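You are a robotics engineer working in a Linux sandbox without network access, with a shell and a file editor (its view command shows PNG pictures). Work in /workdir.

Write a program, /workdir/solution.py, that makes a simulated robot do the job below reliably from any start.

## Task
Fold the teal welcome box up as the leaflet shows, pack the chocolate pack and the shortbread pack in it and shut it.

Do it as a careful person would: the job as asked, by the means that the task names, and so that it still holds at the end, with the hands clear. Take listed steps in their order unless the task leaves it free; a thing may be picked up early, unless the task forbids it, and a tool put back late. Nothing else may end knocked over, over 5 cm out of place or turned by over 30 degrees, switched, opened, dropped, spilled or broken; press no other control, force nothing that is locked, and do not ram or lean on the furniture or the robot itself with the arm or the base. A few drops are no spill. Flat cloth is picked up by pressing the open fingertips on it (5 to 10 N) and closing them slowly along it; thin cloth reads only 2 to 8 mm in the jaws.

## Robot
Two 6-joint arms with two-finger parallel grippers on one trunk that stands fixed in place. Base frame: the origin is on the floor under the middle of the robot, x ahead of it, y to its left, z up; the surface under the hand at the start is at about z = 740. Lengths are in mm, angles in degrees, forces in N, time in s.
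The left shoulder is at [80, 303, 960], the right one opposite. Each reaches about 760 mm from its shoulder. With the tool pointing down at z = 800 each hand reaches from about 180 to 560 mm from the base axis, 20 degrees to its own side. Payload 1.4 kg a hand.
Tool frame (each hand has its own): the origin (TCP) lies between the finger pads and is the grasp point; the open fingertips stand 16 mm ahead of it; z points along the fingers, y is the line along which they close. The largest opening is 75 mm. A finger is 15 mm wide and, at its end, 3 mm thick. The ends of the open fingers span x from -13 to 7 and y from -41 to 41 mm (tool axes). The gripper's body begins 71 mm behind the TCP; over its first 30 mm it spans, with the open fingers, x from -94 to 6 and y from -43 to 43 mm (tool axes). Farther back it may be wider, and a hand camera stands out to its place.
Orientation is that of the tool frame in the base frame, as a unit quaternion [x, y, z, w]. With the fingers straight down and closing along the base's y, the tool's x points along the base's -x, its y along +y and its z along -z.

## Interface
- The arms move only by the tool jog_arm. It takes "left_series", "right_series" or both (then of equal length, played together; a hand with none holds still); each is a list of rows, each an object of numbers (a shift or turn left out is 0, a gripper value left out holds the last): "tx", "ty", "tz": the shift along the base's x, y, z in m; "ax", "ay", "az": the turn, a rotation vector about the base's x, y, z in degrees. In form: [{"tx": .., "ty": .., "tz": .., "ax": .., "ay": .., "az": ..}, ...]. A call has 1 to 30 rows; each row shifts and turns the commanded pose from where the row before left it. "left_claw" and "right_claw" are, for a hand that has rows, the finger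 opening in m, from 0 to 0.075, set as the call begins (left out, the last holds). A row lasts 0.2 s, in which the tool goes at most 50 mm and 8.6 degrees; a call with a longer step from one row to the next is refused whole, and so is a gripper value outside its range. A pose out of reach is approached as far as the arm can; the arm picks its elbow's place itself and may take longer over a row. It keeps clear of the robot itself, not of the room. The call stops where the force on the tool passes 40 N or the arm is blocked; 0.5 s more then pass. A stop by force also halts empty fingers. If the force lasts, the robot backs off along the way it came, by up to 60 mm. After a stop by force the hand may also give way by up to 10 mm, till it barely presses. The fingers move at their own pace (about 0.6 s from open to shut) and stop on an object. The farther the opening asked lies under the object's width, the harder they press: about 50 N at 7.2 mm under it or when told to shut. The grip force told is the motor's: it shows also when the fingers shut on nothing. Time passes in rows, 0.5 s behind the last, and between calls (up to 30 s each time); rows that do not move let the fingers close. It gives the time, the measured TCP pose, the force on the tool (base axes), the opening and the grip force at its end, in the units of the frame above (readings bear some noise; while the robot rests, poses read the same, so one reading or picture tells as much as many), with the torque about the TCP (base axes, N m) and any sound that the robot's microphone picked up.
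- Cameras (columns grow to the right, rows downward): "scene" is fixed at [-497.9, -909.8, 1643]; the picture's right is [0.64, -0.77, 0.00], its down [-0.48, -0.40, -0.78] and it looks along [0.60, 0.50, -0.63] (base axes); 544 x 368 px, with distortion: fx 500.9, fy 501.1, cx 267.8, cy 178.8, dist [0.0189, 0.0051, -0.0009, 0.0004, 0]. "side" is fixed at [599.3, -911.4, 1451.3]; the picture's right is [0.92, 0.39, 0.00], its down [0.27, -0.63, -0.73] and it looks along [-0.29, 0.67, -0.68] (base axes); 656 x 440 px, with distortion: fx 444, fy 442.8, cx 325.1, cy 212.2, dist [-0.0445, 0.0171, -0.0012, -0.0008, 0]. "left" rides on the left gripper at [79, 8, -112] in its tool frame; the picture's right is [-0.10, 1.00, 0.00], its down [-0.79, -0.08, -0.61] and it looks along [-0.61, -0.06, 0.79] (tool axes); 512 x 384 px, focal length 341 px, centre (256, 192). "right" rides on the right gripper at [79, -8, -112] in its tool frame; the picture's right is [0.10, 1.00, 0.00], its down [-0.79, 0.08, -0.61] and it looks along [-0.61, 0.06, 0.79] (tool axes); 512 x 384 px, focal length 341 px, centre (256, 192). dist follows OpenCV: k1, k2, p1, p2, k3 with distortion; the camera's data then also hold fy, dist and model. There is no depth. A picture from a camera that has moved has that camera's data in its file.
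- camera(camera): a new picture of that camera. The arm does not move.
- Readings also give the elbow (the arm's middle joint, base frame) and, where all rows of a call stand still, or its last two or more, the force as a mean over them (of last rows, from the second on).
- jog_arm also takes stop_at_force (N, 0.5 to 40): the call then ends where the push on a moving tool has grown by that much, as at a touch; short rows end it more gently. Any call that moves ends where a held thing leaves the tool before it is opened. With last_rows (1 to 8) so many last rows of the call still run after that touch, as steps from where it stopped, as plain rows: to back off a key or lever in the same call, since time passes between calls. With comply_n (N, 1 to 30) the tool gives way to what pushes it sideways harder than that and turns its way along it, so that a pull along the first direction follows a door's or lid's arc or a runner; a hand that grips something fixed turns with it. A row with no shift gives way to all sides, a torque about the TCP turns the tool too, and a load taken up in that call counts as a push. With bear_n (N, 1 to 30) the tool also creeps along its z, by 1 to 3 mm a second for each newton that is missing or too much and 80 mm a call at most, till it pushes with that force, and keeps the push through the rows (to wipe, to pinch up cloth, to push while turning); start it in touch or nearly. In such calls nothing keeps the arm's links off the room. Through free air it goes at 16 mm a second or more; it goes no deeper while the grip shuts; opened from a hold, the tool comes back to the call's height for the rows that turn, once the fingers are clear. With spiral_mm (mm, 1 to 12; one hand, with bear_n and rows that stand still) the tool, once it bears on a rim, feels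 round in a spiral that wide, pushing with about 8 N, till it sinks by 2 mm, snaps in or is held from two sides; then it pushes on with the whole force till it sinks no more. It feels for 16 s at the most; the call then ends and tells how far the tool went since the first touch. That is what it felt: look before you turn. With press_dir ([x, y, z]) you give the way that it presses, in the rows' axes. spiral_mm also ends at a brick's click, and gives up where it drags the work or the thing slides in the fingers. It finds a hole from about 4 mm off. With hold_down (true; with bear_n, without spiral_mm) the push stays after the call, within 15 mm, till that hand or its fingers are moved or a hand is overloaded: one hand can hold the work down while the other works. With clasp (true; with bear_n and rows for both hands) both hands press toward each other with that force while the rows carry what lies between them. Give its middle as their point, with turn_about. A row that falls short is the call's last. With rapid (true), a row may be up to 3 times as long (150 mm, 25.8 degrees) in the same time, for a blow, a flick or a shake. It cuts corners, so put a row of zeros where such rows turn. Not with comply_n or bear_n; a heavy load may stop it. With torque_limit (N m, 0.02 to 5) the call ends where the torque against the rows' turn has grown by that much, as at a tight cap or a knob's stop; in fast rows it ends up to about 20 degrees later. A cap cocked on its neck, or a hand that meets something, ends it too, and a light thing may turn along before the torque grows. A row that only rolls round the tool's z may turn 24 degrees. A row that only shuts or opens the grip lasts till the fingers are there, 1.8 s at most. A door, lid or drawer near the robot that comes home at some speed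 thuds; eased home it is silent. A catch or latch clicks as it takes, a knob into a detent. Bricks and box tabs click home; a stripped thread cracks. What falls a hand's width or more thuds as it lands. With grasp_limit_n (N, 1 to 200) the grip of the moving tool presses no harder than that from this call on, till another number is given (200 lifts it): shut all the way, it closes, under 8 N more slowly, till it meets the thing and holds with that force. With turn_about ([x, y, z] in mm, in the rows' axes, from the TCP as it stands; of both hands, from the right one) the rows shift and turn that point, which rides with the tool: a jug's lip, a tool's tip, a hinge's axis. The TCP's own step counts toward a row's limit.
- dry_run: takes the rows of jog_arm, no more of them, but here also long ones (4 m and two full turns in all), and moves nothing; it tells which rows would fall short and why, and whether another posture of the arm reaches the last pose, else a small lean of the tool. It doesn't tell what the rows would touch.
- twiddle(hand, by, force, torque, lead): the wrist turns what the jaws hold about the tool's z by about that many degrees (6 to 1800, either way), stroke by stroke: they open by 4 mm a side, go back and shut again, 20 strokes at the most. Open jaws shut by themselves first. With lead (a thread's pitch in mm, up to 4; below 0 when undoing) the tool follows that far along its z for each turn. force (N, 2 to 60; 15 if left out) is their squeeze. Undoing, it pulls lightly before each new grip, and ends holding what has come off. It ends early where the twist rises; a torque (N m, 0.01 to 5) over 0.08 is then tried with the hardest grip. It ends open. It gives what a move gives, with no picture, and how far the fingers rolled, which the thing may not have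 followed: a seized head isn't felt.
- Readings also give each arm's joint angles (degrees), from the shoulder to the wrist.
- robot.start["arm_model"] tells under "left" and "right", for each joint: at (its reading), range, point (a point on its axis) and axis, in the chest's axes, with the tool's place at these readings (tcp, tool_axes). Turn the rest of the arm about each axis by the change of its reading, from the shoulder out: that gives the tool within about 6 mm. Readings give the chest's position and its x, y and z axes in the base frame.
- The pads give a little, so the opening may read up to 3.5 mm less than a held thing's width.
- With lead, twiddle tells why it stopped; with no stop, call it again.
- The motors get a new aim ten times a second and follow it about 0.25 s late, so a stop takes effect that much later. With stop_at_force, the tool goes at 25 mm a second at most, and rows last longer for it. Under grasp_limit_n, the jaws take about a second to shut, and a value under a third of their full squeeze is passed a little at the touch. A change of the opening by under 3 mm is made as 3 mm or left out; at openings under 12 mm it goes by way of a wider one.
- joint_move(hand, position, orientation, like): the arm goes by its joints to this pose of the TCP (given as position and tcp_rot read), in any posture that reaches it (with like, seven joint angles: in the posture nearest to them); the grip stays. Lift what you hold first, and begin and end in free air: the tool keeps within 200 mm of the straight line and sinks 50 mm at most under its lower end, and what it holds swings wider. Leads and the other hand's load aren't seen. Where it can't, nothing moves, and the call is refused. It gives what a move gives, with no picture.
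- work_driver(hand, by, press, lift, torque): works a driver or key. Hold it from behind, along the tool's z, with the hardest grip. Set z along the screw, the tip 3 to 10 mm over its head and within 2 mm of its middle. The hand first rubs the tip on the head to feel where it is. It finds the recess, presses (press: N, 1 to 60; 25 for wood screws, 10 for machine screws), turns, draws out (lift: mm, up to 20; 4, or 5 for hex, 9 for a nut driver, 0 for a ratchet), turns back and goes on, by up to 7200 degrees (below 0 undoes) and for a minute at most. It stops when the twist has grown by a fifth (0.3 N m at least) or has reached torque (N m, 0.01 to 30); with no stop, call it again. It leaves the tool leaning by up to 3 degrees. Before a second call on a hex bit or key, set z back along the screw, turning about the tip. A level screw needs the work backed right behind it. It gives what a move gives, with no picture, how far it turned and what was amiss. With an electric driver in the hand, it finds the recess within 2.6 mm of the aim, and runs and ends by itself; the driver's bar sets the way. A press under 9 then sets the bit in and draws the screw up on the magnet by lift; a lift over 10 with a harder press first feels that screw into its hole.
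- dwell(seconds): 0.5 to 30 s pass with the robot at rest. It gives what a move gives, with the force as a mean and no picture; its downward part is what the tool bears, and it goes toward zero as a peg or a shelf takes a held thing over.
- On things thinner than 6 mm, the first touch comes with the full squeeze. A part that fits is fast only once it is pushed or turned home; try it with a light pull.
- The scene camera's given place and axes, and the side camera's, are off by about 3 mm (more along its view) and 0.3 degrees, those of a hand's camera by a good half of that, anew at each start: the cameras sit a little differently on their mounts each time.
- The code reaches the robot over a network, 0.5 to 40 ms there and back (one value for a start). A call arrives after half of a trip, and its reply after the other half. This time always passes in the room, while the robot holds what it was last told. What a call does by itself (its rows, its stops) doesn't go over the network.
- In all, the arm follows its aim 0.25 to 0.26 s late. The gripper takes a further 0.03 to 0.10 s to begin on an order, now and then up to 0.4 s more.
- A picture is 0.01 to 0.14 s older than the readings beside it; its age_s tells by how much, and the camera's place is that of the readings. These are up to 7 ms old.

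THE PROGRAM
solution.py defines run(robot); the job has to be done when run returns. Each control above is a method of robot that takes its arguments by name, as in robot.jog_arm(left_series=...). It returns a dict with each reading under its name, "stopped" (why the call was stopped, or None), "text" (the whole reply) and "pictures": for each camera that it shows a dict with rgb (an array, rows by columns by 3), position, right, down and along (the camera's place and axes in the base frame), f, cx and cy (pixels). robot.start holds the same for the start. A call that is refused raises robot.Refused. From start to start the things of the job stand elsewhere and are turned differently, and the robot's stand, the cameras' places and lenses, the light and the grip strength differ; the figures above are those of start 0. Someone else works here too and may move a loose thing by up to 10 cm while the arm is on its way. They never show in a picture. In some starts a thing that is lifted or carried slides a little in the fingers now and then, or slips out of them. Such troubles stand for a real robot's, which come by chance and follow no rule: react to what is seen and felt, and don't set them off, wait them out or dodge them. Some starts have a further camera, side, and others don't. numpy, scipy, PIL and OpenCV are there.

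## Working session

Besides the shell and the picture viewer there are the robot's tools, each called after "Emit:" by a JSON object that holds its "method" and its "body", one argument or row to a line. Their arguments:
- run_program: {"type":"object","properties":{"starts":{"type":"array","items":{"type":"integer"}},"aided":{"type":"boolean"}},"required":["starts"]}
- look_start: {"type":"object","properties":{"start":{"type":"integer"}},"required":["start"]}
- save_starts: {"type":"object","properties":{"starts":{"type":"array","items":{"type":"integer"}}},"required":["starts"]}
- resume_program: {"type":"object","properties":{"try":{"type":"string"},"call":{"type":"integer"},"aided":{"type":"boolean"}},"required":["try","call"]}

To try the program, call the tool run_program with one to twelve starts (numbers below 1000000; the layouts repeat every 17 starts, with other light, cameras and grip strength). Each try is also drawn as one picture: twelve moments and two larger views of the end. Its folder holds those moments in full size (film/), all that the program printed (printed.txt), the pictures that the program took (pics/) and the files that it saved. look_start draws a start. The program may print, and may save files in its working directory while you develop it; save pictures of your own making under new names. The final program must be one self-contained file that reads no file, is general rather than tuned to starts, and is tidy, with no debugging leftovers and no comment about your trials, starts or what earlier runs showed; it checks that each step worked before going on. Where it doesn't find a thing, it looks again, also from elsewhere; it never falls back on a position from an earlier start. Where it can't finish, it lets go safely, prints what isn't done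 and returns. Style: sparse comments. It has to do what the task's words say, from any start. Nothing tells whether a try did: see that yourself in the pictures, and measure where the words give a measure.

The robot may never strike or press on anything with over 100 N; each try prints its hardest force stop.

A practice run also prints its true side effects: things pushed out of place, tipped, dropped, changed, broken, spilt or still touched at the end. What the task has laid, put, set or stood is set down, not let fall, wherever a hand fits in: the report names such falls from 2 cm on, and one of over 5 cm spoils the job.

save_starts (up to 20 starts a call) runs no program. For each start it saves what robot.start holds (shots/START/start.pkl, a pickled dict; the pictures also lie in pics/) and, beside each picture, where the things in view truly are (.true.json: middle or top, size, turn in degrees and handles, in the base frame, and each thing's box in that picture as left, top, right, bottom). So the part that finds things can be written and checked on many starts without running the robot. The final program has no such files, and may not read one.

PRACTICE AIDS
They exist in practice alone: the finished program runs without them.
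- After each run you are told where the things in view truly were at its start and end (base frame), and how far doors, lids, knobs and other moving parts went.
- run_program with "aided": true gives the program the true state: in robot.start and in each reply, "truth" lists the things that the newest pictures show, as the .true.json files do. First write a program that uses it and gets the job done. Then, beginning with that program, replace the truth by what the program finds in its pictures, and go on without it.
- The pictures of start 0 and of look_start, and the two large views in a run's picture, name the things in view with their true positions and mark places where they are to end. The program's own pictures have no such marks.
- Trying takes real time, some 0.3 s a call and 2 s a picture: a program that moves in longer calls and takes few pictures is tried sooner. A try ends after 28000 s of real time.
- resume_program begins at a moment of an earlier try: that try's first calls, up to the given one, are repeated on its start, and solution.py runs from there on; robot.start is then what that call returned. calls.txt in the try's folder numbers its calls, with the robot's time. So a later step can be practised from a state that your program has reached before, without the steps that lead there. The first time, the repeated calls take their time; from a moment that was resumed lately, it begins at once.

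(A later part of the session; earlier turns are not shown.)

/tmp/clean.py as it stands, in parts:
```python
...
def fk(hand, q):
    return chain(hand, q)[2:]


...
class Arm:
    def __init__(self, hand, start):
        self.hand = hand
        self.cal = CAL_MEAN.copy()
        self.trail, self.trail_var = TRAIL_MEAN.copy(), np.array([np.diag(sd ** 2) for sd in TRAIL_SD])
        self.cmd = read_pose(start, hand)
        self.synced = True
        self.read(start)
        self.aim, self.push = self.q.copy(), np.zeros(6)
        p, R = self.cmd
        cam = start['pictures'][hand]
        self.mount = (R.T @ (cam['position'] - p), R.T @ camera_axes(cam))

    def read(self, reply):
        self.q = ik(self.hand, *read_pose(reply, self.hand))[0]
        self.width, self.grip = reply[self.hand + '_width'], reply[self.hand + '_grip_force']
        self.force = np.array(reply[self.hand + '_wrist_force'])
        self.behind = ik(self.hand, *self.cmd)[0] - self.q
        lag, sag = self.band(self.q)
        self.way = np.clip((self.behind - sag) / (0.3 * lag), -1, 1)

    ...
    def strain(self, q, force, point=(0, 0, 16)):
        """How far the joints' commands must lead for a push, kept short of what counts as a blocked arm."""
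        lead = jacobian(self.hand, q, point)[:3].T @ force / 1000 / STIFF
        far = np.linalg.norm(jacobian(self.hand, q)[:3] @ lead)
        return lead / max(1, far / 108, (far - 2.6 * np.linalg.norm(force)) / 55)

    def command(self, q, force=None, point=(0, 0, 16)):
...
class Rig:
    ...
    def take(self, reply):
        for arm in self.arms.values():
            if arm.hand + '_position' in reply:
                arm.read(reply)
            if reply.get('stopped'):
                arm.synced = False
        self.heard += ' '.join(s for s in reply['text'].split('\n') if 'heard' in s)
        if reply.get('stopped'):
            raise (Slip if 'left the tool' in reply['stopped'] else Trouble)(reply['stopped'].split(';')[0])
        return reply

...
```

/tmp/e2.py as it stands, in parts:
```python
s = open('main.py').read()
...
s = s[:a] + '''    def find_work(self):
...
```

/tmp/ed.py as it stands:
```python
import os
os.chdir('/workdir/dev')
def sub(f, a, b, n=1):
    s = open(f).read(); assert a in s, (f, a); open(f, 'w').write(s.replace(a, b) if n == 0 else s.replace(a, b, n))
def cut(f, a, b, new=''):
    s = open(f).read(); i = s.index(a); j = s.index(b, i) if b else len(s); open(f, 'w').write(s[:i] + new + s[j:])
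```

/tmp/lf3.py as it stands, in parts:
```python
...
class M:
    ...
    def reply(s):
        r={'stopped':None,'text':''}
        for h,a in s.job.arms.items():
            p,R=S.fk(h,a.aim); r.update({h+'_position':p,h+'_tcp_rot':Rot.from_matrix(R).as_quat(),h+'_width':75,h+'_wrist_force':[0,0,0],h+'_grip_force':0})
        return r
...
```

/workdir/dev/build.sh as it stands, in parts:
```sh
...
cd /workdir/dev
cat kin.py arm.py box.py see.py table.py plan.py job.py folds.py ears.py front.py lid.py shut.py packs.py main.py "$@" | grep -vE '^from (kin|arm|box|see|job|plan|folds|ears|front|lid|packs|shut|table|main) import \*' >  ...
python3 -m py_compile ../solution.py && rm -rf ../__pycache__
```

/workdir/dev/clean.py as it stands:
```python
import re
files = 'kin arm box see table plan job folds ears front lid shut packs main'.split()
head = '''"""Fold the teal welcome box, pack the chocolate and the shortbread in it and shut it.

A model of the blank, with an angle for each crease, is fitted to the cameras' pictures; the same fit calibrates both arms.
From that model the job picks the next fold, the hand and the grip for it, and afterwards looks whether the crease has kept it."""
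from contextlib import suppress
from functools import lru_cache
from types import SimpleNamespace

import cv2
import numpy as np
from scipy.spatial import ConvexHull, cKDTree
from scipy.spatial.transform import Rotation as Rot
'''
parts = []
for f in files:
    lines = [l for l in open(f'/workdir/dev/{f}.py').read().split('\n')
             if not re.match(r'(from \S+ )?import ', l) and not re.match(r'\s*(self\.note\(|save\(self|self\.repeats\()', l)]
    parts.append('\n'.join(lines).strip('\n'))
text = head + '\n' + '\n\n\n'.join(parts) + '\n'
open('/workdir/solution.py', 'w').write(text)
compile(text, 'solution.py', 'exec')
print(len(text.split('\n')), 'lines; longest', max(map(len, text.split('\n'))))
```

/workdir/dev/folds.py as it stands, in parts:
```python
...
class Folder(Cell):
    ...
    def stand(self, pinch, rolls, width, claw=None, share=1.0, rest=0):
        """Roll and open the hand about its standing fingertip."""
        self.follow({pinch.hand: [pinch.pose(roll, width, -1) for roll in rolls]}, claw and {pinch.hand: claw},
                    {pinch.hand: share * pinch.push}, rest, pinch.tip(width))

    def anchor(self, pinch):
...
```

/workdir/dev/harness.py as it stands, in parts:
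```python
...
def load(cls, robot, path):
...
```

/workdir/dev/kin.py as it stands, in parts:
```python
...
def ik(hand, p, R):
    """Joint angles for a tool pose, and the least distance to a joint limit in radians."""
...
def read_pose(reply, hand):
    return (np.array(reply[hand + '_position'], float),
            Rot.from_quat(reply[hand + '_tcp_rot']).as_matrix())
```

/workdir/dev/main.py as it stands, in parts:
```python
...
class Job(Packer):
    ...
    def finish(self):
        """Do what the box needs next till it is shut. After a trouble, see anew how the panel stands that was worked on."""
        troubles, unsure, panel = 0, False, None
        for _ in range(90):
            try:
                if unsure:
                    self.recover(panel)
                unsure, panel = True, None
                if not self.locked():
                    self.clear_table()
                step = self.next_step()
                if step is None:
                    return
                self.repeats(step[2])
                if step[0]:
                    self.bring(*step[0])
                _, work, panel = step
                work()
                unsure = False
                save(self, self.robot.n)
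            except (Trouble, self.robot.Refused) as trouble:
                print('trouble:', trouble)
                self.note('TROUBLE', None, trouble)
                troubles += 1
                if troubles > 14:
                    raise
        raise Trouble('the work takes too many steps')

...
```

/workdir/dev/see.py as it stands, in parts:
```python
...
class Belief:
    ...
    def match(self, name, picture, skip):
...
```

```bash
cd /workdir/runs; cat > /tmp/blk3.py <<'E'
import pickle,sys,glob,re,numpy as np
sys.path.insert(0,'/workdir/dev')
from kin import *
np.set_printoptions(precision=1,suppress=True,linewidth=200)
for d in sorted(glob.glob('096_*1')+glob.glob('096_*8')+glob.glob('099_*[0137]')+glob.glob('103_*')+glob.glob('092_start17[02][35]')):
    try: T=pickle.load(open(d+'/trace.pkl','rb'))
    except Exception: continue
    steps=[(int(m[1]),m[2]) for m in (re.match(r'(\d+) ((?:bend|turn|take|move|raise|roll the|press|lay|carry|shut the) [a-z +-]*)',l) for l in open(d+'/log.txt')) if m]
    best={}; last=None; out=[]
    for n,name,k,r,c in T:
        if not c: continue
        if 'blocked' in str(r.get('stopped')) and last is not None: out.append(f'   BLOCK {n} {last}')
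        if r.get('stopped'): continue
        for h in ('left','right'):
            if h+'_position' not in r or not c[h][2] or h+'_series' not in k: continue
            e=np.linalg.norm(c[h][0][0]-np.array(r[h+'_position'])); F=np.linalg.norm(r[h+'_wrist_force'])
            st=[s for s in steps if s[0]<n]
            st=st[-1][1].strip() if st else '-'
            if e>60:
                b=np.degrees(ik(h,*c[h][0])[0]-ik(h,*read_pose(r,h))[0]); last=(st,h,round(e),round(F),b.round(1))
                if st.startswith('bend'): best[st]=np.maximum(best.get(st,0),np.abs(b))
    print(d,best); print('\n'.join(out[:4]))
E
python3 /tmp/blk3.py | grep -v '^$' | sed 's/array//g'
```

```text
092_start1703 {'bend the side-': ([ 1.4,  7.6,  5.2, 11.2, 14.3,  5.5]), 'bend the side+': ([ 2.1,  6.6,  4.3, 10. , 12.2,  5.4]), 'bend the top': ([ 1.8,  5.7,  3.8, 14.3, 11.8,  4.9]), 'bend the wing-': ([ 1.2,  6.4,  5.7, 13.1,  4.9,  3.9]), 'bend the wing+': ([ 0.8,  5.1,  1.3, 18.2,  3.7,  4.2])}
   BLOCK 310 ('bend the side-', 'left', 106, 13, ([-0.6,  4.3,  2.9, 10.8,  0.1, -2.2]))
   BLOCK 343 ('bend the side-', 'left', 107, 12, ([-0.6,  4.4,  2.8, 11.2,  0.3, -2.3]))
   BLOCK 375 ('bend the side-', 'left', 106, 12, ([-0.5,  4.4,  3.3, 10.2,  0.6, -0.8]))
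   BLOCK 410 ('bend the side-', 'left', 108, 13, ([-0.7,  4.5,  2.9, 11.1,  0.9, -2.2]))
092_start1705 {'bend the side-': ([ 1.4,  8. ,  5.9, 10.4,  4.7,  2.5]), 'bend the side+': ([ 1.4,  5.9,  3.1, 14. , 10.8,  4.1]), 'bend the top': ([ 2.4,  7.2,  3.3, 13.8, 11.3,  5.2]), 'bend the wing-': ([ 0.8,  5.9,  3.7,  8.4, 10.8,  4.2]), 'bend the wing+': ([ 0.7,  5.7,  2.1, 18. ,  4.8,  4.6])}
   BLOCK 239 ('bend the side-', 'right', 107, 15, ([ 1. ,  4.3,  3.9, 10.4,  4.3,  1.3]))
092_start1723 {'bend the side-': ([ 1.1,  8.1,  6. , 10.2,  6.4,  2.5]), 'bend the side+': ([ 1.1,  6.1,  3.2, 13.1, 10.5,  3.9]), 'bend the top': ([ 1.8,  5.9,  4.1, 13.9, 11.8,  4.4]), 'bend the wing-': ([ 0.6,  6. ,  4.6,  7.9, 10.6,  3.6]), 'bend the wing+': ([ 0.7,  4.6,  0.5, 17.3,  4.3,  3.9])}
092_start1725 {'bend the side-': ([ 1.5,  9.1,  5.7, 10. ,  5.5,  3. ]), 'bend the side+': ([ 1.6,  5.9,  2.7, 14.5, 10.9,  4.8]), 'bend the top': ([ 1.8,  6.8,  3.3, 16.1, 12.1,  5.4]), 'bend the wing-': ([ 1.4,  7.7,  2. , 10.7, 14.7,  5.4]), 'bend the wing+': ([ 1.8,  8. ,  3.2, 15. ,  2.2,  3.9])}
   BLOCK 188 ('bend the side-', 'right', 110, 17, ([1.2, 4.8, 4.1, 9.3, 1.3, 0.4]))
   BLOCK 279 ('bend the side-', 'right', 110, 16, ([ 1.1,  4.7,  4. , 10. ,  5.5,  1.5]))
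096_start3401 {'bend the side-': ([ 1.6,  6.9,  4.9, 11.2,  4.7,  2.8]), 'bend the side+': ([ 1.8, 10.1,  6.1,  9.3,  9.7,  5.9]), 'bend the top': ([ 1.9,  6.5,  3.8, 13.5, 12.7,  5.2]), 'bend the wing-': ([ 0.9,  6.2,  4.1, 11.5,  5.3,  3.5])}
   BLOCK 853 ('bend the wing-', 'right', 101, 15, ([ 0.3,  4.1,  2.9, 11.4,  3.6,  3.1]))
   BLOCK 897 ('bend the wing-', 'right', 101, 18, ([ 0.5,  4.5,  2.8, 10.9,  3.3,  3.4]))
   BLOCK 947 ('bend the wing-', 'right', 103, 15, ([ 0.6,  4.1,  3.2, 11.1,  3.5,  3.5]))
096_start3408 {'bend the side-': ([ 1.7,  8.2,  6.2, 11.8,  4.5,  2.9]), 'bend the side+': ([ 1.7,  6.2,  4.2, 13.9, 14.2,  5.3]), 'bend the top': ([ 1.9,  5.9,  3. , 17.3, 11.4,  5.4]), 'bend the wing-': ([ 1.2,  6.2,  3.6, 11.2, 14.5,  5.1]), 'bend the wing+': ([ 2.2,  5.6,  2. , 16.5,  7.4,  3.1])}
096_start3411 {'bend the side-': ([ 1. ,  8.2,  5.7, 10.5,  5.9,  2.6]), 'bend the side+': ([ 1.5,  6.6,  3.7, 12.3,  7.9,  4.2]), 'bend the top': ([ 1.6,  6.2,  4.1, 14.4, 12.2,  4.4]), 'bend the wing-': ([ 0.8,  5.9,  4.1,  8. , 10.3,  3.9]), 'bend the wing+': ([ 0.5,  5. ,  0.5, 15.6,  4.3,  3.6])}
099_start5100 {'bend the side-': ([ 1.1,  8.3,  5.2, 10.1,  6.6,  2.4]), 'bend the side+': ([ 1.6,  6.5,  3.6, 13. ,  8.8,  4.3]), 'bend the top': ([ 2.2,  5.9,  4. , 13.6, 12.1,  4.6]), 'bend the wing-': ([ 0.8,  6.2,  4.1,  7.4, 10.5,  4. ]), 'bend the wing+': ([ 0.5,  4.6,  2.7, 15.5,  5.1,  3.7])}
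099_start5101 {'bend the side-': ([ 1.6,  8.5,  6.4, 11.8,  5.7,  2.7]), 'bend the side+': ([ 2.3,  9.2,  5.3, 11. , 10.5,  5.7]), 'bend the top': ([ 2.1,  6.1,  3.5, 12.4, 12.5,  5.6]), 'bend the wing-': ([ 1. ,  6.3,  4. , 11.1,  4.5,  3.6]), 'bend the wing+': ([ 0.5,  5.4,  0.6, 17.8,  7.6,  4.4])}
   BLOCK 1321 ('bend the wing-', 'right', 99, 14, ([ 0.7,  4.3,  2.8, 10.6,  3.1,  3.2]))
   BLOCK 1365 ('bend the wing-', 'right', 99, 15, ([ 0.7,  4.1,  3.2, 10.5,  3. ,  3.4]))
   BLOCK 1414 ('bend the wing-', 'right', 96, 12, ([ 0.7,  4.1,  2.7, 10.5,  2.9,  3.2]))
099_start5103 {'bend the side-': ([ 1.4,  8.1,  5.2,  8.7, 14. ,  5.6]), 'bend the side+': ([ 1.9,  6.4,  4.2, 10.9, 12. ,  4.5]), 'bend the top': ([ 1.9,  6.2,  3.8, 15. , 12.2,  4.5]), 'bend the wing-': ([ 1.1,  6.4,  5.9, 11.7,  4.6,  3.9]), 'bend the wing+': ([ 1. ,  4.8,  0.7, 17.3,  3.4,  4.3])}
099_start5107 {'bend the side-': ([ 1.4,  8.6,  6.2, 10.3,  6.5,  2.8]), 'bend the side+': ([ 1.4,  6.2,  3.6, 13.2, 11. ,  4.1]), 'bend the top': ([ 1.6,  6.8,  4.1, 15. , 12. ,  4.5]), 'bend the wing-': ([ 0.6,  5.4,  4.6,  7.6, 10.9,  3.8])}
099_start5113 {'bend the side-': ([ 1.1,  8.2,  6.1, 10.4,  6.6,  2.5]), 'bend the side+': ([ 2.1,  8.6,  4.6,  9.5, 10. ,  6.6]), 'bend the top': ([ 1.8,  9.1,  5.4, 12. , 12.9,  6.2]), 'bend the wing-': ([ 0.6,  5.8,  4.5,  6.7, 10.6,  3.9]), 'bend the wing+': ([ 1. ,  4.6,  0.7, 15.1,  4.8,  4.7])}
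103_start8501 {'bend the side-': ([ 1.3,  6.4,  4.7, 11. ,  3.9,  2.4]), 'bend the side+': ([2.1, 9.7, 6. , 7.8, 8.7, 4.2]), 'bend the top': ([ 2. ,  6.6,  4.3, 17.6, 15.1,  5.5]), 'bend the wing-': ([ 0.7,  6.2,  4. , 11. ,  3. ,  3.3])}
   BLOCK 774 ('bend the wing-', 'right', 101, 15, ([ 0.6,  4.5,  3.5, 10. ,  2.4,  1.8]))
   BLOCK 818 ('bend the wing-', 'right', 102, 16, ([ 0.6,  4.2,  3.3, 10.7,  2.8,  3.3]))
```

```bash
cd /workdir/dev; cp -r /workdir/dev /tmp/dev_bak14; python3 - <<'E'
exec(open('/tmp/ed.py').read())
sub('arm.py', """        self.synced = True
        self.read(start)""", """        self.synced, self.leeway = True, 1.0
        self.read(start)""")
sub('arm.py', """        return lead / max(1, far / 108, (far - 2.6 * np.linalg.norm(force)) / 55)
""", """        return lead / max(1, far / (108 * self.leeway), (far - 2.6 * np.linalg.norm(force)) / 55)

    def overrun(self):
        \"\"\"How much farther the command leads the tool than the force accounts for.\"\"\"
        return np.linalg.norm(self.cmd[0] - fk(self.hand, self.q)[0]) - 3 * np.linalg.norm(self.force)
""")
sub('arm.py', """                arm.synced = False
        self.heard""", """                arm.synced = False
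                if 'blocked' in reply['stopped']:
                    arm.leeway = max(0.85 * arm.leeway, 0.6)
        self.heard""")
sub('folds.py', """        \"\"\"Roll and open the hand about its standing fingertip.\"\"\"
""", """        \"\"\"Roll and open the hand about its standing fingertip.\"\"\"
        if self.arms[pinch.hand].overrun() > 48:
            pinch.push = 0.9 * pinch.push
""")
sub('main.py', """                unsure = False
                save""", """                unsure = False
                for arm in self.arms.values():
                    arm.leeway = 1.0
                save""")
E
python3 clean.py; diff /tmp/final_v2.py ../solution.py; python3 - <<'E'
import sys,pickle; sys.path.insert(0,'/workdir'); sys.dont_write_bytecode=True
import solution as S
st=pickle.load(open('/workdir/shots/1/start.pkl','rb'))
a=S.Arm('right',st); print(a.overrun(), a.strain(a.q,-20*S.UP))
E
cp ../solution.py /tmp/final_v3.py
```

```text
2715 lines; longest 160
190c190
<         self.synced = True
---
>         self.synced, self.leeway = True, 1.0
239c239,243
<         return lead / max(1, far / 108, (far - 2.6 * np.linalg.norm(force)) / 55)
---
>         return lead / max(1, far / (108 * self.leeway), (far - 2.6 * np.linalg.norm(force)) / 55)
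> 
>     def overrun(self):
>         """How much farther the command leads the tool than the force accounts for."""
>         return np.linalg.norm(self.cmd[0] - fk(self.hand, self.q)[0]) - 3 * np.linalg.norm(self.force)
305a310,311
>                 if 'blocked' in reply['stopped']:
>                     arm.leeway = max(0.85 * arm.leeway, 0.6)
1753a1760,1761
>         if self.arms[pinch.hand].overrun() > 48:
>             pinch.push = 0.9 * pinch.push
2681a2690,2691
>                 for arm in self.arms.values():
>                     arm.leeway = 1.0
-1.7999999999998606 [ 0.          0.05925398  0.05004561 -0.09930614  0.02966031  0.00089942]
```

Emit:
{"method": "run_program", "body": {
  "starts": [8518,8504,8507,8509,8535,8512,8514,8520,8502,8505,8552,8513]
}}

```text
start 8518: the program ran to its end; ended at 3084 s after 1768 calls; force stops 0; side effects: none; picture: runs/104_start8518/film.png
truly, at the start (base frame, mm): teal welcome box middle [432.0, -23.0, 741.0], turned -169.0 degrees; chocolate pack middle [491.0, 357.0, 749.0], turned 123.0 degrees; teal welcome box inside top [432.0, -24.0, 743.0], turned -169.0 degrees; shortbread pack middle [310.0, 301.0, 750.0], turned -127.0 degrees; teal welcome box right lid wing middle [369.0, -250.0, 741.0], turned to 0.0 degrees (shut 90.0, open 0.0); teal welcome box lid flap middle [492.0, -320.0, 741.0], turned to 0.0 degrees (shut 90.0, open 0.0); teal welcome box lid middle [472.0, -226.0, 741.0], turned to 0.0 degrees (shut 90.0, open 0.0); teal welcome box right back ear middle [339.0, -149.0, 741.0], turned to 0.0 degrees (shut 90.0, open 0.0); teal welcome box back wall middle [453.0, -127.0, 741.0], turned to -0.0 degrees (shut 90.0, open 0.0); teal welcome box left lid wing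 middle [577.0, -208.0, 741.0], turned to 0.0 degrees (shut 90.0, open 0.0); teal welcome box right side middle [318.0, -45.0, 741.0], turned to 0.0 degrees (shut 90.0, open 0.0); teal welcome box left back ear middle [566.0, -103.0, 741.0], turned to 0.0 degrees (shut 90.0, open 0.0)
truly, at the end (base frame, mm): teal welcome box middle [400.0, 7.0, 741.0], turned -172.0 degrees; chocolate pack middle [436.0, 8.0, 752.0], turned 98.0 degrees; teal welcome box inside top [401.0, 5.0, 743.0], turned -172.0 degrees; shortbread pack middle [361.0, -2.0, 753.0], turned 98.0 degrees; teal welcome box wall top middle [389.0, 84.0, 791.0], turned to 87.4 degrees (shut 90.0, open 0.0); teal welcome box front wall middle [388.0, 88.0, 766.0], turned to 89.4 degrees (shut 90.0, open 0.0); teal welcome box right front ear middle [327.0, 75.0, 766.0], turned to 89.6 degrees (shut 90.0, open 0.0); teal welcome box inner wall middle [390.0, 81.0, 767.0], turned to 91.7 degrees (shut 90.0, open 0.0); teal welcome box right back ear middle [348.0, -80.0, 766.0], turned to 89.5 degrees (shut 90.0, open 0.0); teal welcome box lid flap middle [390.0, 76.0, 764.0], turned to 84.8 degrees (shut 90.0, open 0.0); teal welcome box left front ear middle [451.0, 93.0, 766.0], turned to 89.6 degrees (shut 90.0, open 0.0); teal welcome box back wall middle [412.0, -75.0, 766.0], turned to 87.6 degrees (shut 90.0, open 0.0); teal welcome box left back ear middle [475.0, -62.0, 766.0], turned to 89.4 degrees (shut 90.0, open 0.0)
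truly, parts that move: teal welcome box right lid wing turns from 90 (shut) to 0 (open) degrees: 0 at the start, 0 to 148 on the way, 87.9 at the end; teal welcome box lid flap turns from 90 (shut) to 0 (open) degrees: 0 at the start, 0 to 109.6 on the way, 84.8 at the end; teal welcome box lid turns from 90 (shut) to 0 (open) degrees: 0 at the start, -8.3 to 94.9 on the way, 94.9 at the end; teal welcome box right back ear turns from 90 (shut) to 0 (open) degrees: 0 at the start, -1.3 to 141 on the way, 89.5 at the end; teal welcome box back wall turns from 90 (shut) to 0 (open) degrees: -0 at the start, -1.9 to 90.5 on the way, 87.6 at the end; teal welcome box left lid wing turns from 90 (shut) to 0 (open) degrees: 0 at the start, 0 to 150.8 on the way, 89 at the end; teal welcome box right side turns from 90 (shut) to 0 (open) degrees: 0 at the start, 0 to 126.8 on the way, 89.7 at the end; teal welcome box left back ear turns from 90 (shut) to 0 (open) degrees: 0 at the start, -2.5 to 141.9 on the way, 89.4 at the end
bend the side-
bend the side-
bend the side-
bend the side-
bend the side-
bend the side-
bend the side-
bend the side-
bend the side-
bend the side-
bend the side-
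bend the side-
bend the side-
bend the side-
bend the side-
bend the side-
bend the side-
take hold of the side-
bend the side+
bend the side+
take hold of the side+
move the box
turn the front ear+
turn the front ear+
turn the front ear-
turn the back ear+
move the box
turn the back ear-
move the box
bend the top
bend the top
bend the top
raise the front
move the box
roll the inner wall in
move the box
roll the tray over
take hold of the flap
press the inner wall down
move the box
turn the wing+
move the box
turn the wing-
lay the lid down
move the box
bend the wing-
trouble: stopped in row 1 (right hand): the arm was blocked
move the box
bend the wing-
bend the wing+
trouble: stopped in row 1 (right hand): the held thing left the tool
bend the wing+
trouble: stopped in row 1 (right hand): the held thing left the tool
move the box
bend the wing+
take hold of the flap
press the inner wall down
move the box
carry the chocolate pack
carry the shortbread pack
move the box
shut the lid
The box is folded, packed and shut.

start 8504: the program ran to its end; ended at 2649 s after 1179 calls; force stops 0; side effects: none; picture: runs/104_start8504/film.png
truly, at the start (base frame, mm): teal welcome box middle [427.0, -196.0, 741.0], turned -169.0 degrees; chocolate pack middle [655.0, 51.0, 749.0], turned -86.0 degrees; teal welcome box inside top [427.0, -198.0, 743.0], turned -169.0 degrees; shortbread pack middle [401.0, 183.0, 750.0], turned -120.0 degrees; teal welcome box right side middle [313.0, -218.0, 741.0], turned to 0.0 degrees (shut 90.0, open 0.0); teal welcome box right back ear middle [332.0, -322.0, 741.0], turned to 0.0 degrees (shut 90.0, open 0.0); teal welcome box right front ear middle [293.0, -112.0, 741.0], turned to -0.0 degrees (shut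 90.0, open 0.0); teal welcome box back wall middle [446.0, -301.0, 741.0], turned to -0.0 degrees (shut 90.0, open 0.0); teal welcome box front wall middle [407.0, -92.0, 741.0], turned to -0.0 degrees (shut 90.0, open 0.0); teal welcome box wall top middle [402.0, -65.0, 741.0], turned to -0.0 degrees (shut 90.0, open 0.0); teal welcome box inner wall middle [397.0, -38.0, 741.0], turned to 0.0 degrees (shut 90.0, open 0.0); teal welcome box right lid wing middle [361.0, -423.0, 741.0], turned to 0.0 degrees (shut 90.0, open 0.0); teal welcome box left side middle [541.0, -175.0, 741.0], turned to 0.0 degrees (shut 90.0, open 0.0); teal welcome box lid middle [465.0, -400.0, 741.0], turned to 0.0 degrees (shut 90.0, open 0.0); teal welcome box left back ear middle [560.0, -279.0, 741.0], turned to 0.0 degrees (shut 90.0, open 0.0); teal welcome box left front ear middle [521.0, -70.0, 741.0], turned to -0.0 degrees (shut 90.0, open 0.0)
truly, at the end (base frame, mm): teal welcome box middle [394.0, -15.0, 741.0], turned -179.0 degrees; chocolate pack middle [488.0, 329.0, 749.0], turned -1.0 degrees; teal welcome box inside top [394.0, -16.0, 743.0], turned -179.0 degrees; shortbread pack middle [347.0, 330.0, 750.0], turned 179.0 degrees; teal welcome box lid flap middle [397.0, -313.0, 790.0], turned to 0.2 degrees (shut 90.0, open 0.0); teal welcome box right lid wing middle [290.0, -223.0, 771.0], turned to 0.6 degrees (shut 90.0, open 0.0); teal welcome box lid middle [396.0, -219.0, 770.0], turned to -1.7 degrees (shut 90.0, open 0.0); teal welcome box left lid wing middle [502.0, -221.0, 771.0], turned to 0.5 degrees (shut 90.0, open 0.0); teal welcome box inner wall middle [393.0, 112.0, 781.0], turned to 55.4 degrees (shut 90.0, open 0.0); teal welcome box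 right back ear middle [319.0, -97.0, 774.0], turned to 82.3 degrees (shut 90.0, open 0.0); teal welcome box wall top middle [393.0, 117.0, 755.0], turned to 39.2 degrees (shut 90.0, open 0.0); teal welcome box back wall middle [395.0, -120.0, 747.0], turned to 14.0 degrees (shut 90.0, open 0.0); teal welcome box right front ear middle [316.0, 77.0, 774.0], turned to 60.2 degrees (shut 90.0, open 0.0); teal welcome box front wall middle [393.0, 91.0, 747.0], turned to 12.7 degrees (shut 90.0, open 0.0); teal welcome box left back ear middle [462.0, -95.0, 769.0], turned to 84.0 degrees (shut 90.0, open 0.0); teal welcome box left front ear middle [459.0, 70.0, 769.0], turned to 77.8 degrees (shut 90.0, open 0.0)
truly, parts that move: teal welcome box right side turns from 90 (shut) to 0 (open) degrees: 0 at the start, 0 to 127 on the way, 68.2 at the end; teal welcome box right back ear turns from 90 (shut) to 0 (open) degrees: 0 at the start, -0.8 to 141 on the way, 82.3 at the end; teal welcome box right front ear turns from 90 (shut) to 0 (open) degrees: -0 at the start, -2.2 to 142.3 on the way, 60.2 at the end; teal welcome box back wall turns from 90 (shut) to 0 (open) degrees: -0 at the start, -2.2 to 59.3 on the way, 14 at the end; teal welcome box front wall turns from 90 (shut) to 0 (open) degrees: -0 at the start, -0.3 to 91.2 on the way, 12.7 at the end; teal welcome box wall top turns from 90 (shut) to 0 (open) degrees: -0 at the start, -0.2 to 89.6 on the way, 39.2 at the end; teal welcome box inner wall turns from 90 (shut) to 0 (open) degrees: 0 at the start, 0 to 125 on the way, 55.4 at the end; teal welcome box right lid wing turns from 90 (shut) to 0 (open) degrees: 0 at the start, 0 to 1.1 on the way, 0.6 at the end
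carry the shortbread pack
carry the chocolate pack
trouble: stopped in row 4 (left hand): the held thing left the tool
carry the chocolate pack
bend the side-
bend the side-
bend the side-
take hold of the side-
move the box
bend the side+
bend the side+
take hold of the side+
move the box
turn the front ear+
turn the front ear+
turn the front ear-
turn the back ear+
move the box
turn the back ear-
bend the top
bend the top
raise the front
move the box
roll the inner wall in
move the box
roll the tray over
take hold of the flap
trouble: the front was missed
raise the front
raise the front
raise the front
raise the front
raise the front
move the box
roll the inner wall in
move the box
raise the front
raise the front
raise the front
raise the front
move the box
roll the inner wall in
move the box
trouble: no hand can turn the front ear+
trouble: no hand can turn the front ear+
trouble: no hand can turn the front ear+
trouble: no hand can turn the front ear+
raise the front
raise the front
raise the front
move the box
roll the inner wall in
move the box
trouble: no hand can turn the front ear+
trouble: no hand can turn the front ear+
trouble: no hand can turn the front ear+
trouble: no hand can turn the front ear+
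trouble: no hand can turn the front ear+
trouble: no hand can turn the front ear+
trouble: no hand can turn the front ear+
trouble: no hand can turn the front ear+
trouble: no hand can turn the front ear+
Not done: folding the box, packing the chocolate pack, packing the shortbread pack, shutting the box (no hand can turn the front ear+).

start 8507: the program ran to its end; ended at 2387 s after 1264 calls; force stops 1, the hardest at 40 N; side effects: none; picture: runs/104_start8507/film.png
truly, at the start (base frame, mm): teal welcome box middle [308.0, -10.0, 741.0], turned -153.0 degrees; chocolate pack middle [421.0, 267.0, 749.0], turned 93.0 degrees; teal welcome box inside top [309.0, -12.0, 743.0], turned -153.0 degrees; shortbread pack middle [294.0, 238.0, 750.0], turned 8.0 degrees; teal welcome box right side middle [205.0, -63.0, 741.0], turned to 0.0 degrees (shut 90.0, open 0.0); teal welcome box front wall middle [259.0, 84.0, 741.0], turned to -0.0 degrees (shut 90.0, open 0.0); teal welcome box back wall middle [357.0, -104.0, 741.0], turned to -0.0 degrees (shut 90.0, open 0.0); teal welcome box right front ear middle [155.0, 32.0, 741.0], turned to -0.0 degrees (shut 90.0, open 0.0); teal welcome box wall top middle [246.0, 109.0, 741.0], turned to -0.0 degrees (shut 90.0, open 0.0); teal welcome box right back ear middle [254.0, -157.0, 741.0], turned to 0.0 degrees (shut 90.0, open 0.0); teal welcome box left side middle [411.0, 43.0, 741.0], turned to 0.0 degrees (shut 90.0, open 0.0); teal welcome box inner wall middle [234.0, 133.0, 741.0], turned to 0.0 degrees (shut 90.0, open 0.0); teal welcome box left front ear middle [361.0, 139.0, 741.0], turned to -0.0 degrees (shut 90.0, open 0.0); teal welcome box left back ear middle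 [459.0, -51.0, 741.0], turned to 0.0 degrees (shut 90.0, open 0.0); teal welcome box lid middle [403.0, -194.0, 741.0], turned to 0.0 degrees (shut 90.0, open 0.0); teal welcome box right lid wing middle [311.0, -246.0, 741.0], turned to 0.0 degrees (shut 90.0, open 0.0)
truly, at the end (base frame, mm): teal welcome box middle [396.0, 3.0, 741.0], turned -171.0 degrees; chocolate pack middle [431.0, 5.0, 752.0], turned 99.0 degrees; teal welcome box inside top [397.0, 2.0, 743.0], turned -171.0 degrees; shortbread pack middle [358.0, -8.0, 753.0], turned -81.0 degrees; teal welcome box wall top middle [384.0, 81.0, 791.0], turned to 87.8 degrees (shut 90.0, open 0.0); teal welcome box front wall middle [383.0, 84.0, 766.0], turned to 89.4 degrees (shut 90.0, open 0.0); teal welcome box right front ear middle [322.0, 70.0, 766.0], turned to 89.6 degrees (shut 90.0, open 0.0); teal welcome box inner wall middle [384.0, 77.0, 767.0], turned to 91.4 degrees (shut 90.0, open 0.0); teal welcome box right back ear middle [346.0, -85.0, 766.0], turned to 89.4 degrees (shut 90.0, open 0.0); teal welcome box lid flap middle [385.0, 73.0, 764.0], turned to 85.2 degrees (shut 90.0, open 0.0); teal welcome box left front ear middle [445.0, 91.0, 766.0], turned to 89.6 degrees (shut 90.0, open 0.0); teal welcome box back wall middle [410.0, -78.0, 766.0], turned to 87.8 degrees (shut 90.0, open 0.0); teal welcome box left back ear middle [472.0, -64.0, 766.0], turned to 89.8 degrees (shut 90.0, open 0.0)
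truly, parts that move: teal welcome box right side turns from 90 (shut) to 0 (open) degrees: 0 at the start, 0 to 127.5 on the way, 89.6 at the end; teal welcome box front wall turns from 90 (shut) to 0 (open) degrees: -0 at the start, -0.3 to 91.9 on the way, 89.4 at the end; teal welcome box back wall turns from 90 (shut) to 0 (open) degrees: -0 at the start, -1.4 to 90.5 on the way, 87.8 at the end; teal welcome box right front ear turns from 90 (shut) to 0 (open) degrees: -0 at the start, -0 to 141.8 on the way, 89.6 at the end; teal welcome box wall top turns from 90 (shut) to 0 (open) degrees: -0 at the start, -0.2 to 91.3 on the way, 87.8 at the end; teal welcome box right back ear turns from 90 (shut) to 0 (open) degrees: 0 at the start, -1.6 to 141.6 on the way, 89.4 at the end; teal welcome box left side turns from 90 (shut) to 0 (open) degrees: 0 at the start, 0 to 138.1 on the way, 89.6 at the end; teal welcome box inner wall turns from 90 (shut) to 0 (open) degrees: 0 at the start, -0.3 to 123.3 on the way, 91.4 at the end
carry the chocolate pack
carry the shortbread pack
bend the side-
bend the side-
bend the side-
bend the side-
bend the side-
bend the side-
bend the side-
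bend the side-
take hold of the side-
move the box
bend the side+
bend the side+
take hold of the side+
move the box
turn the front ear+
turn the front ear+
turn the front ear-
turn the back ear+
turn the back ear-
bend the top
bend the top
trouble: stopped in row 1 (left hand): the force on the tool passed its limit at 40 N (the readings are from after the stop)
bend the top
raise the front
move the box
roll the inner wall in
move the box
roll the tray over
take hold of the flap
press the inner wall down
move the box
turn the wing+
move the box
turn the wing-
lay the lid down
move the box
bend the wing-
bend the wing+
bend the wing+
move the box
take hold of the flap
press the inner wall down
carry the chocolate pack
carry the shortbread pack
move the box
shut the lid
The box is folded, packed and shut.

start 8509: the program ran to its end; ended at 2009 s after 998 calls; force stops 0; side effects: none; picture: runs/104_start8509/film.png
truly, at the start (base frame, mm): teal welcome box middle [341.0, -203.0, 741.0], turned -144.0 degrees; chocolate pack middle [433.0, 129.0, 749.0], turned 45.0 degrees; teal welcome box inside top [342.0, -205.0, 743.0], turned -144.0 degrees; shortbread pack middle [259.0, 103.0, 750.0], turned 103.0 degrees; teal welcome box left front ear middle [371.0, -48.0, 741.0], turned to -0.0 degrees (shut 90.0, open 0.0); teal welcome box inner wall middle [246.0, -73.0, 741.0], turned to 0.0 degrees (shut 90.0, open 0.0); teal welcome box wall top middle [262.0, -95.0, 741.0], turned to -0.0 degrees (shut 90.0, open 0.0); teal welcome box right side middle [247.0, -272.0, 741.0], turned to 0.0 degrees (shut 90.0, open 0.0); teal welcome box front wall middle [278.0, -118.0, 741.0], turned to -0.0 degrees (shut 90.0, open 0.0);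 teal welcome box back wall middle [403.0, -289.0, 741.0], turned to -0.0 degrees (shut 90.0, open 0.0); teal welcome box right back ear middle [309.0, -357.0, 741.0], turned to 0.0 degrees (shut 90.0, open 0.0); teal welcome box right front ear middle [184.0, -185.0, 741.0], turned to -0.0 degrees (shut 90.0, open 0.0); teal welcome box left side middle [435.0, -135.0, 741.0], turned to 0.0 degrees (shut 90.0, open 0.0); teal welcome box left back ear middle [497.0, -221.0, 741.0], turned to 0.0 degrees (shut 90.0, open 0.0); teal welcome box lid middle [463.0, -371.0, 741.0], turned to 0.0 degrees (shut 90.0, open 0.0); teal welcome box right lid wing middle [379.0, -436.0, 741.0], turned to 0.0 degrees (shut 90.0, open 0.0)
truly, at the end (base frame, mm): teal welcome box middle [403.0, 4.0, 741.0], turned -171.0 degrees; chocolate pack middle [441.0, 8.0, 752.0], turned -79.0 degrees; teal welcome box inside top [403.0, 2.0, 743.0], turned -171.0 degrees; shortbread pack middle [365.0, -4.0, 753.0], turned 101.0 degrees; teal welcome box wall top middle [390.0, 82.0, 791.0], turned to 88.0 degrees (shut 90.0, open 0.0); teal welcome box right back ear middle [352.0, -84.0, 766.0], turned to 89.4 degrees (shut 90.0, open 0.0); teal welcome box front wall middle [389.0, 85.0, 766.0], turned to 89.4 degrees (shut 90.0, open 0.0); teal welcome box right front ear middle [328.0, 71.0, 766.0], turned to 89.6 degrees (shut 90.0, open 0.0); teal welcome box inner wall middle [390.0, 78.0, 767.0], turned to 91.2 degrees (shut 90.0, open 0.0); teal welcome box lid flap middle [391.0, 73.0, 764.0], turned to 85.0 degrees (shut 90.0, open 0.0); teal welcome box left front ear middle [451.0, 92.0, 766.0], turned to 89.6 degrees (shut 90.0, open 0.0); teal welcome box back wall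 middle [416.0, -77.0, 766.0], turned to 87.6 degrees (shut 90.0, open 0.0); teal welcome box right lid wing middle [317.0, -15.0, 768.0], turned to 87.9 degrees (shut 90.0, open 0.0); teal welcome box left back ear middle [479.0, -63.0, 766.0], turned to 89.4 degrees (shut 90.0, open 0.0)
truly, parts that move: teal welcome box left front ear turns from 90 (shut) to 0 (open) degrees: -0 at the start, -6.5 to 132.4 on the way, 89.6 at the end; teal welcome box inner wall turns from 90 (shut) to 0 (open) degrees: 0 at the start, 0 to 124.7 on the way, 91.2 at the end; teal welcome box wall top turns from 90 (shut) to 0 (open) degrees: -0 at the start, -0.2 to 89.6 on the way, 88 at the end; teal welcome box right side turns from 90 (shut) to 0 (open) degrees: 0 at the start, 0 to 127 on the way, 89.6 at the end; teal welcome box front wall turns from 90 (shut) to 0 (open) degrees: -0 at the start, -1.3 to 91.1 on the way, 89.4 at the end; teal welcome box back wall turns from 90 (shut) to 0 (open) degrees: -0 at the start, -1.6 to 90.5 on the way, 87.6 at the end; teal welcome box right back ear turns from 90 (shut) to 0 (open) degrees: 0 at the start, -0.3 to 141.9 on the way, 89.4 at the end; teal welcome box right front ear turns from 90 (shut) to 0 (open) degrees: -0 at the start, -0 to 141.5 on the way, 89.6 at the end
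carry the chocolate pack
carry the shortbread pack
bend the side-
bend the side-
bend the side-
bend the side-
take hold of the side-
move the box
bend the side+
bend the side+
bend the side+
take hold of the side+
move the box
turn the front ear+
turn the front ear+
turn the front ear-
turn the back ear+
turn the back ear-
bend the top
bend the top
raise the front
move the box
roll the inner wall in
move the box
roll the tray over
take hold of the flap
press the inner wall down
move the box
turn the wing+
move the box
turn the wing-
lay the lid down
move the box
bend the wing-
bend the wing+
take hold of the flap
move the box
press the inner wall down
move the box
carry the chocolate pack
carry the shortbread pack
move the box
shut the lid
The box is folded, packed and shut.

start 8535: the program ran to its end; ended at 2285 s after 1177 calls; force stops 0; side effects: none; picture: runs/104_start8535/film.png
truly, at the start (base frame, mm): teal welcome box middle [432.0, -23.0, 741.0], turned -169.0 degrees; chocolate pack middle [491.0, 357.0, 749.0], turned 123.0 degrees; teal welcome box inside top [432.0, -24.0, 743.0], turned -169.0 degrees; shortbread pack middle [310.0, 301.0, 750.0], turned -127.0 degrees; teal welcome box right lid wing middle [369.0, -250.0, 741.0], turned to 0.0 degrees (shut 90.0, open 0.0); teal welcome box lid flap middle [492.0, -320.0, 741.0], turned to 0.0 degrees (shut 90.0, open 0.0); teal welcome box lid middle [472.0, -226.0, 741.0], turned to 0.0 degrees (shut 90.0, open 0.0); teal welcome box right back ear middle [339.0, -149.0, 741.0], turned to 0.0 degrees (shut 90.0, open 0.0); teal welcome box inner wall middle [400.0, 136.0, 741.0], turned to 0.0 degrees (shut 90.0, open 0.0); teal welcome box back wall middle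 [453.0, -127.0, 741.0], turned to -0.0 degrees (shut 90.0, open 0.0); teal welcome box wall top middle [405.0, 109.0, 741.0], turned to -0.0 degrees (shut 90.0, open 0.0); teal welcome box left lid wing middle [577.0, -208.0, 741.0], turned to 0.0 degrees (shut 90.0, open 0.0); teal welcome box front wall middle [411.0, 82.0, 741.0], turned to -0.0 degrees (shut 90.0, open 0.0); teal welcome box right front ear middle [297.0, 60.0, 741.0], turned to -0.0 degrees (shut 90.0, open 0.0); teal welcome box right side middle [318.0, -45.0, 741.0], turned to 0.0 degrees (shut 90.0, open 0.0); teal welcome box left front ear middle [524.0, 106.0, 741.0], turned to -0.0 degrees (shut 90.0, open 0.0)
truly, at the end (base frame, mm): teal welcome box middle [399.0, 3.0, 741.0], turned -171.0 degrees; chocolate pack middle [433.0, 4.0, 752.0], turned 99.0 degrees; teal welcome box inside top [399.0, 1.0, 743.0], turned -171.0 degrees; shortbread pack middle [363.0, -4.0, 753.0], turned 99.0 degrees; teal welcome box wall top middle [387.0, 80.0, 791.0], turned to 88.0 degrees (shut 90.0, open 0.0); teal welcome box front wall middle [386.0, 83.0, 766.0], turned to 89.4 degrees (shut 90.0, open 0.0); teal welcome box right back ear middle [348.0, -85.0, 766.0], turned to 89.6 degrees (shut 90.0, open 0.0); teal welcome box right front ear middle [325.0, 70.0, 766.0], turned to 89.6 degrees (shut 90.0, open 0.0); teal welcome box inner wall middle [387.0, 76.0, 767.0], turned to 91.5 degrees (shut 90.0, open 0.0); teal welcome box lid flap middle [388.0, 72.0, 764.0], turned to 84.4 degrees (shut 90.0, open 0.0); teal welcome box left front ear middle [448.0, 90.0, 766.0], turned to 89.6 degrees (shut 90.0, open 0.0); teal welcome box back wall middle [412.0, -79.0, 766.0], turned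 to 87.6 degrees (shut 90.0, open 0.0); teal welcome box left back ear middle [475.0, -65.0, 766.0], turned to 89.4 degrees (shut 90.0, open 0.0); teal welcome box right lid wing middle [314.0, -16.0, 768.0], turned to 88.5 degrees (shut 90.0, open 0.0)
truly, parts that move: teal welcome box right lid wing turns from 90 (shut) to 0 (open) degrees: 0 at the start, 0 to 150.9 on the way, 88.5 at the end; teal welcome box lid flap turns from 90 (shut) to 0 (open) degrees: 0 at the start, -0.4 to 113.2 on the way, 84.4 at the end; teal welcome box lid turns from 90 (shut) to 0 (open) degrees: 0 at the start, -10 to 94.9 on the way, 94.9 at the end; teal welcome box right back ear turns from 90 (shut) to 0 (open) degrees: 0 at the start, -0.3 to 142 on the way, 89.6 at the end; teal welcome box inner wall turns from 90 (shut) to 0 (open) degrees: 0 at the start, -0.6 to 128.2 on the way, 91.5 at the end; teal welcome box back wall turns from 90 (shut) to 0 (open) degrees: -0 at the start, -4 to 90.5 on the way, 87.6 at the end; teal welcome box wall top turns from 90 (shut) to 0 (open) degrees: -0 at the start, -0.4 to 91.3 on the way, 88 at the end; teal welcome box left lid wing turns from 90 (shut) to 0 (open) degrees: 0 at the start, 0 to 151.5 on the way, 88.8 at the end
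bend the side-
bend the side-
take hold of the side-
bend the side+
bend the side+
take hold of the side+
bend the side+
move the box
turn the front ear+
turn the front ear+
turn the front ear-
move the box
turn the front ear-
turn the back ear+
move the box
turn the back ear-
move the box
bend the top
bend the top
bend the top
bend the top
raise the front
move the box
roll the inner wall in
move the box
roll the tray over
take hold of the flap
press the inner wall down
move the box
turn the wing+
move the box
move the box
turn the wing-
lay the lid down
move the box
bend the wing-
trouble: stopped in row 1 (right hand): the arm was blocked
move the box
bend the wing-
trouble: stopped in row 1 (right hand): the arm was blocked
move the box
bend the wing-
bend the wing+
bend the wing+
take hold of the flap
press the inner wall down
move the box
carry the chocolate pack
carry the shortbread pack
move the box
shut the lid
The box is folded, packed and shut.

start 8512: the program ran to its end; ended at 2382 s after 1266 calls; force stops 1, the hardest at 40 N; side effects: none; picture: runs/104_start8512/film.png
truly, at the start (base frame, mm): teal welcome box middle [464.0, -208.0, 741.0], turned -153.0 degrees; chocolate pack middle [351.0, 56.0, 749.0], turned 68.0 degrees; teal welcome box inside top [465.0, -210.0, 743.0], turned -153.0 degrees; shortbread pack middle [427.0, 216.0, 750.0], turned 178.0 degrees; teal welcome box inner wall middle [390.0, -65.0, 741.0], turned to 0.0 degrees (shut 90.0, open 0.0); teal welcome box right side middle [361.0, -262.0, 741.0], turned to 0.0 degrees (shut 90.0, open 0.0); teal welcome box wall top middle [403.0, -89.0, 741.0], turned to -0.0 degrees (shut 90.0, open 0.0); teal welcome box right front ear middle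 [312.0, -166.0, 741.0], turned to -0.0 degrees (shut 90.0, open 0.0); teal welcome box front wall middle [416.0, -114.0, 741.0], turned to -0.0 degrees (shut 90.0, open 0.0); teal welcome box right back ear middle [410.0, -355.0, 741.0], turned to 0.0 degrees (shut 90.0, open 0.0); teal welcome box left front ear middle [518.0, -60.0, 741.0], turned to -0.0 degrees (shut 90.0, open 0.0); teal welcome box back wall middle [513.0, -303.0, 741.0], turned to -0.0 degrees (shut 90.0, open 0.0); teal welcome box right lid wing middle [467.0, -444.0, 741.0], turned to 0.0 degrees (shut 90.0, open 0.0); teal welcome box left side middle [568.0, -155.0, 741.0], turned to 0.0 degrees (shut 90.0, open 0.0); teal welcome box lid middle [559.0, -393.0, 741.0], turned to 0.0 degrees (shut 90.0, open 0.0); teal welcome box left back ear middle [616.0, -249.0, 741.0], turned to 0.0 degrees (shut 90.0, open 0.0)
truly, at the end (base frame, mm): teal welcome box middle [397.0, 2.0, 741.0], turned -171.0 degrees; chocolate pack middle [432.0, 6.0, 752.0], turned 99.0 degrees; teal welcome box inside top [397.0, 0.0, 743.0], turned -171.0 degrees; shortbread pack middle [359.0, -5.0, 753.0], turned 99.0 degrees; teal welcome box wall top middle [385.0, 79.0, 791.0], turned to 87.8 degrees (shut 90.0, open 0.0); teal welcome box right back ear middle [345.0, -85.0, 766.0], turned to 89.6 degrees (shut 90.0, open 0.0); teal welcome box right front ear middle [324.0, 70.0, 766.0], turned to 89.6 degrees (shut 90.0, open 0.0); teal welcome box front wall middle [385.0, 83.0, 766.0], turned to 89.4 degrees (shut 90.0, open 0.0); teal welcome box inner wall middle [386.0, 76.0, 767.0], turned to 91.6 degrees (shut 90.0, open 0.0); teal welcome box lid flap middle [387.0, 71.0, 764.0], turned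 to 84.6 degrees (shut 90.0, open 0.0); teal welcome box back wall middle [409.0, -80.0, 766.0], turned to 87.6 degrees (shut 90.0, open 0.0); teal welcome box left front ear middle [447.0, 88.0, 766.0], turned to 89.6 degrees (shut 90.0, open 0.0); teal welcome box left back ear middle [472.0, -66.0, 766.0], turned to 89.6 degrees (shut 90.0, open 0.0); teal welcome box right lid wing middle [311.0, -16.0, 768.0], turned to 87.9 degrees (shut 90.0, open 0.0); teal welcome box right side middle [306.0, -12.0, 766.0], turned to 89.7 degrees (shut 90.0, open 0.0)
truly, parts that move: teal welcome box inner wall turns from 90 (shut) to 0 (open) degrees: 0 at the start, -0.3 to 129.3 on the way, 91.6 at the end; teal welcome box right side turns from 90 (shut) to 0 (open) degrees: 0 at the start, 0 to 129.5 on the way, 89.7 at the end; teal welcome box wall top turns from 90 (shut) to 0 (open) degrees: -0 at the start, -0.2 to 91.9 on the way, 87.8 at the end; teal welcome box right front ear turns from 90 (shut) to 0 (open) degrees: -0 at the start, -0.4 to 142.1 on the way, 89.6 at the end; teal welcome box front wall turns from 90 (shut) to 0 (open) degrees: -0 at the start, -1.4 to 93.9 on the way, 89.4 at the end; teal welcome box right back ear turns from 90 (shut) to 0 (open) degrees: 0 at the start, -0.7 to 140.8 on the way, 89.6 at the end; teal welcome box left front ear turns from 90 (shut) to 0 (open) degrees: -0 at the start, -0 to 133.9 on the way, 89.6 at the end; teal welcome box back wall turns from 90 (shut) to 0 (open) degrees: -0 at the start, -1.4 to 90.5 on the way, 87.6 at the end
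carry the shortbread pack
carry the chocolate pack
bend the side-
trouble: stopped in row 2 (right hand): the force on the tool passed its limit at 40 N (the readings are from after the stop)
bend the side-
bend the side-
bend the side-
bend the side-
take hold of the side-
bend the side+
bend the side+
take hold of the side+
bend the side+
move the box
turn the front ear+
turn the front ear-
move the box
turn the front ear-
turn the back ear+
turn the back ear-
bend the top
bend the top
move the box
raise the front
move the box
roll the inner wall in
move the box
roll the tray over
take hold of the flap
press the inner wall down
move the box
turn the wing+
move the box
turn the wing-
lay the lid down
move the box
bend the wing-
bend the wing-
bend the wing-
bend the wing+
bend the wing+
bend the wing+
bend the wing+
move the box
take hold of the flap
press the inner wall down
carry the chocolate pack
carry the shortbread pack
move the box
shut the lid
The box is folded, packed and shut.

start 8514: the program ran to its end; ended at 2130 s after 1084 calls; force stops 0; side effects: none; picture: runs/104_start8514/film.png
truly, at the start (base frame, mm): teal welcome box middle [410.0, -302.0, 741.0], turned 161.0 degrees; chocolate pack middle [430.0, 10.0, 749.0], turned -146.0 degrees; teal welcome box inside top [410.0, -303.0, 743.0], turned 161.0 degrees; shortbread pack middle [392.0, 146.0, 750.0], turned -55.0 degrees; teal welcome box right side middle [300.0, -264.0, 741.0], turned to 0.0 degrees (shut 90.0, open 0.0); teal welcome box right back ear middle [267.0, -365.0, 741.0], turned to 0.0 degrees (shut 90.0, open 0.0); teal welcome box right front ear middle [335.0, -163.0, 741.0], turned to -0.0 degrees (shut 90.0, open 0.0); teal welcome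 box back wall middle [376.0, -402.0, 741.0], turned to -0.0 degrees (shut 90.0, open 0.0); teal welcome box front wall middle [445.0, -201.0, 741.0], turned to -0.0 degrees (shut 90.0, open 0.0); teal welcome box wall top middle [454.0, -175.0, 741.0], turned to -0.0 degrees (shut 90.0, open 0.0); teal welcome box inner wall middle [463.0, -149.0, 741.0], turned to 0.0 degrees (shut 90.0, open 0.0); teal welcome box left side middle [520.0, -339.0, 741.0], turned to 0.0 degrees (shut 90.0, open 0.0); teal welcome box right lid wing middle [242.0, -467.0, 741.0], turned to 0.0 degrees (shut 90.0, open 0.0); teal welcome box lid middle [344.0, -498.0, 741.0], turned to 0.0 degrees (shut 90.0, open 0.0); teal welcome box left back ear middle [486.0, -439.0, 741.0], turned to 0.0 degrees (shut 90.0, open 0.0); teal welcome box left front ear middle [555.0, -238.0, 741.0], turned to -0.0 degrees (shut 90.0, open 0.0)
truly, at the end (base frame, mm): teal welcome box middle [396.0, 10.0, 741.0], turned -171.0 degrees; chocolate pack middle [433.0, 11.0, 752.0], turned 99.0 degrees; teal welcome box inside top [396.0, 8.0, 743.0], turned -171.0 degrees; shortbread pack middle [359.0, -3.0, 753.0], turned -81.0 degrees; teal welcome box wall top middle [383.0, 87.0, 791.0], turned to 87.5 degrees (shut 90.0, open 0.0); teal welcome box right back ear middle [345.0, -78.0, 766.0], turned to 89.4 degrees (shut 90.0, open 0.0); teal welcome box front wall middle [382.0, 90.0, 766.0], turned to 89.4 degrees (shut 90.0, open 0.0); teal welcome box right front ear middle [321.0, 77.0, 766.0], turned to 89.6 degrees (shut 90.0, open 0.0); teal welcome box inner wall middle [384.0, 83.0, 767.0], turned to 91.6 degrees (shut 90.0, open 0.0); teal welcome box lid flap middle [384.0, 79.0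, 764.0], turned to 85.1 degrees (shut 90.0, open 0.0); teal welcome box left front ear middle [444.0, 97.0, 766.0], turned to 89.6 degrees (shut 90.0, open 0.0); teal welcome box back wall middle [409.0, -72.0, 766.0], turned to 87.7 degrees (shut 90.0, open 0.0); leaflet middle [700.0, -333.0, 873.0], turned -86.0 degrees; teal welcome box left back ear middle [472.0, -57.0, 766.0], turned to 89.4 degrees (shut 90.0, open 0.0); teal welcome box right lid wing middle [310.0, -9.0, 768.0], turned to 87.9 degrees (shut 90.0, open 0.0)
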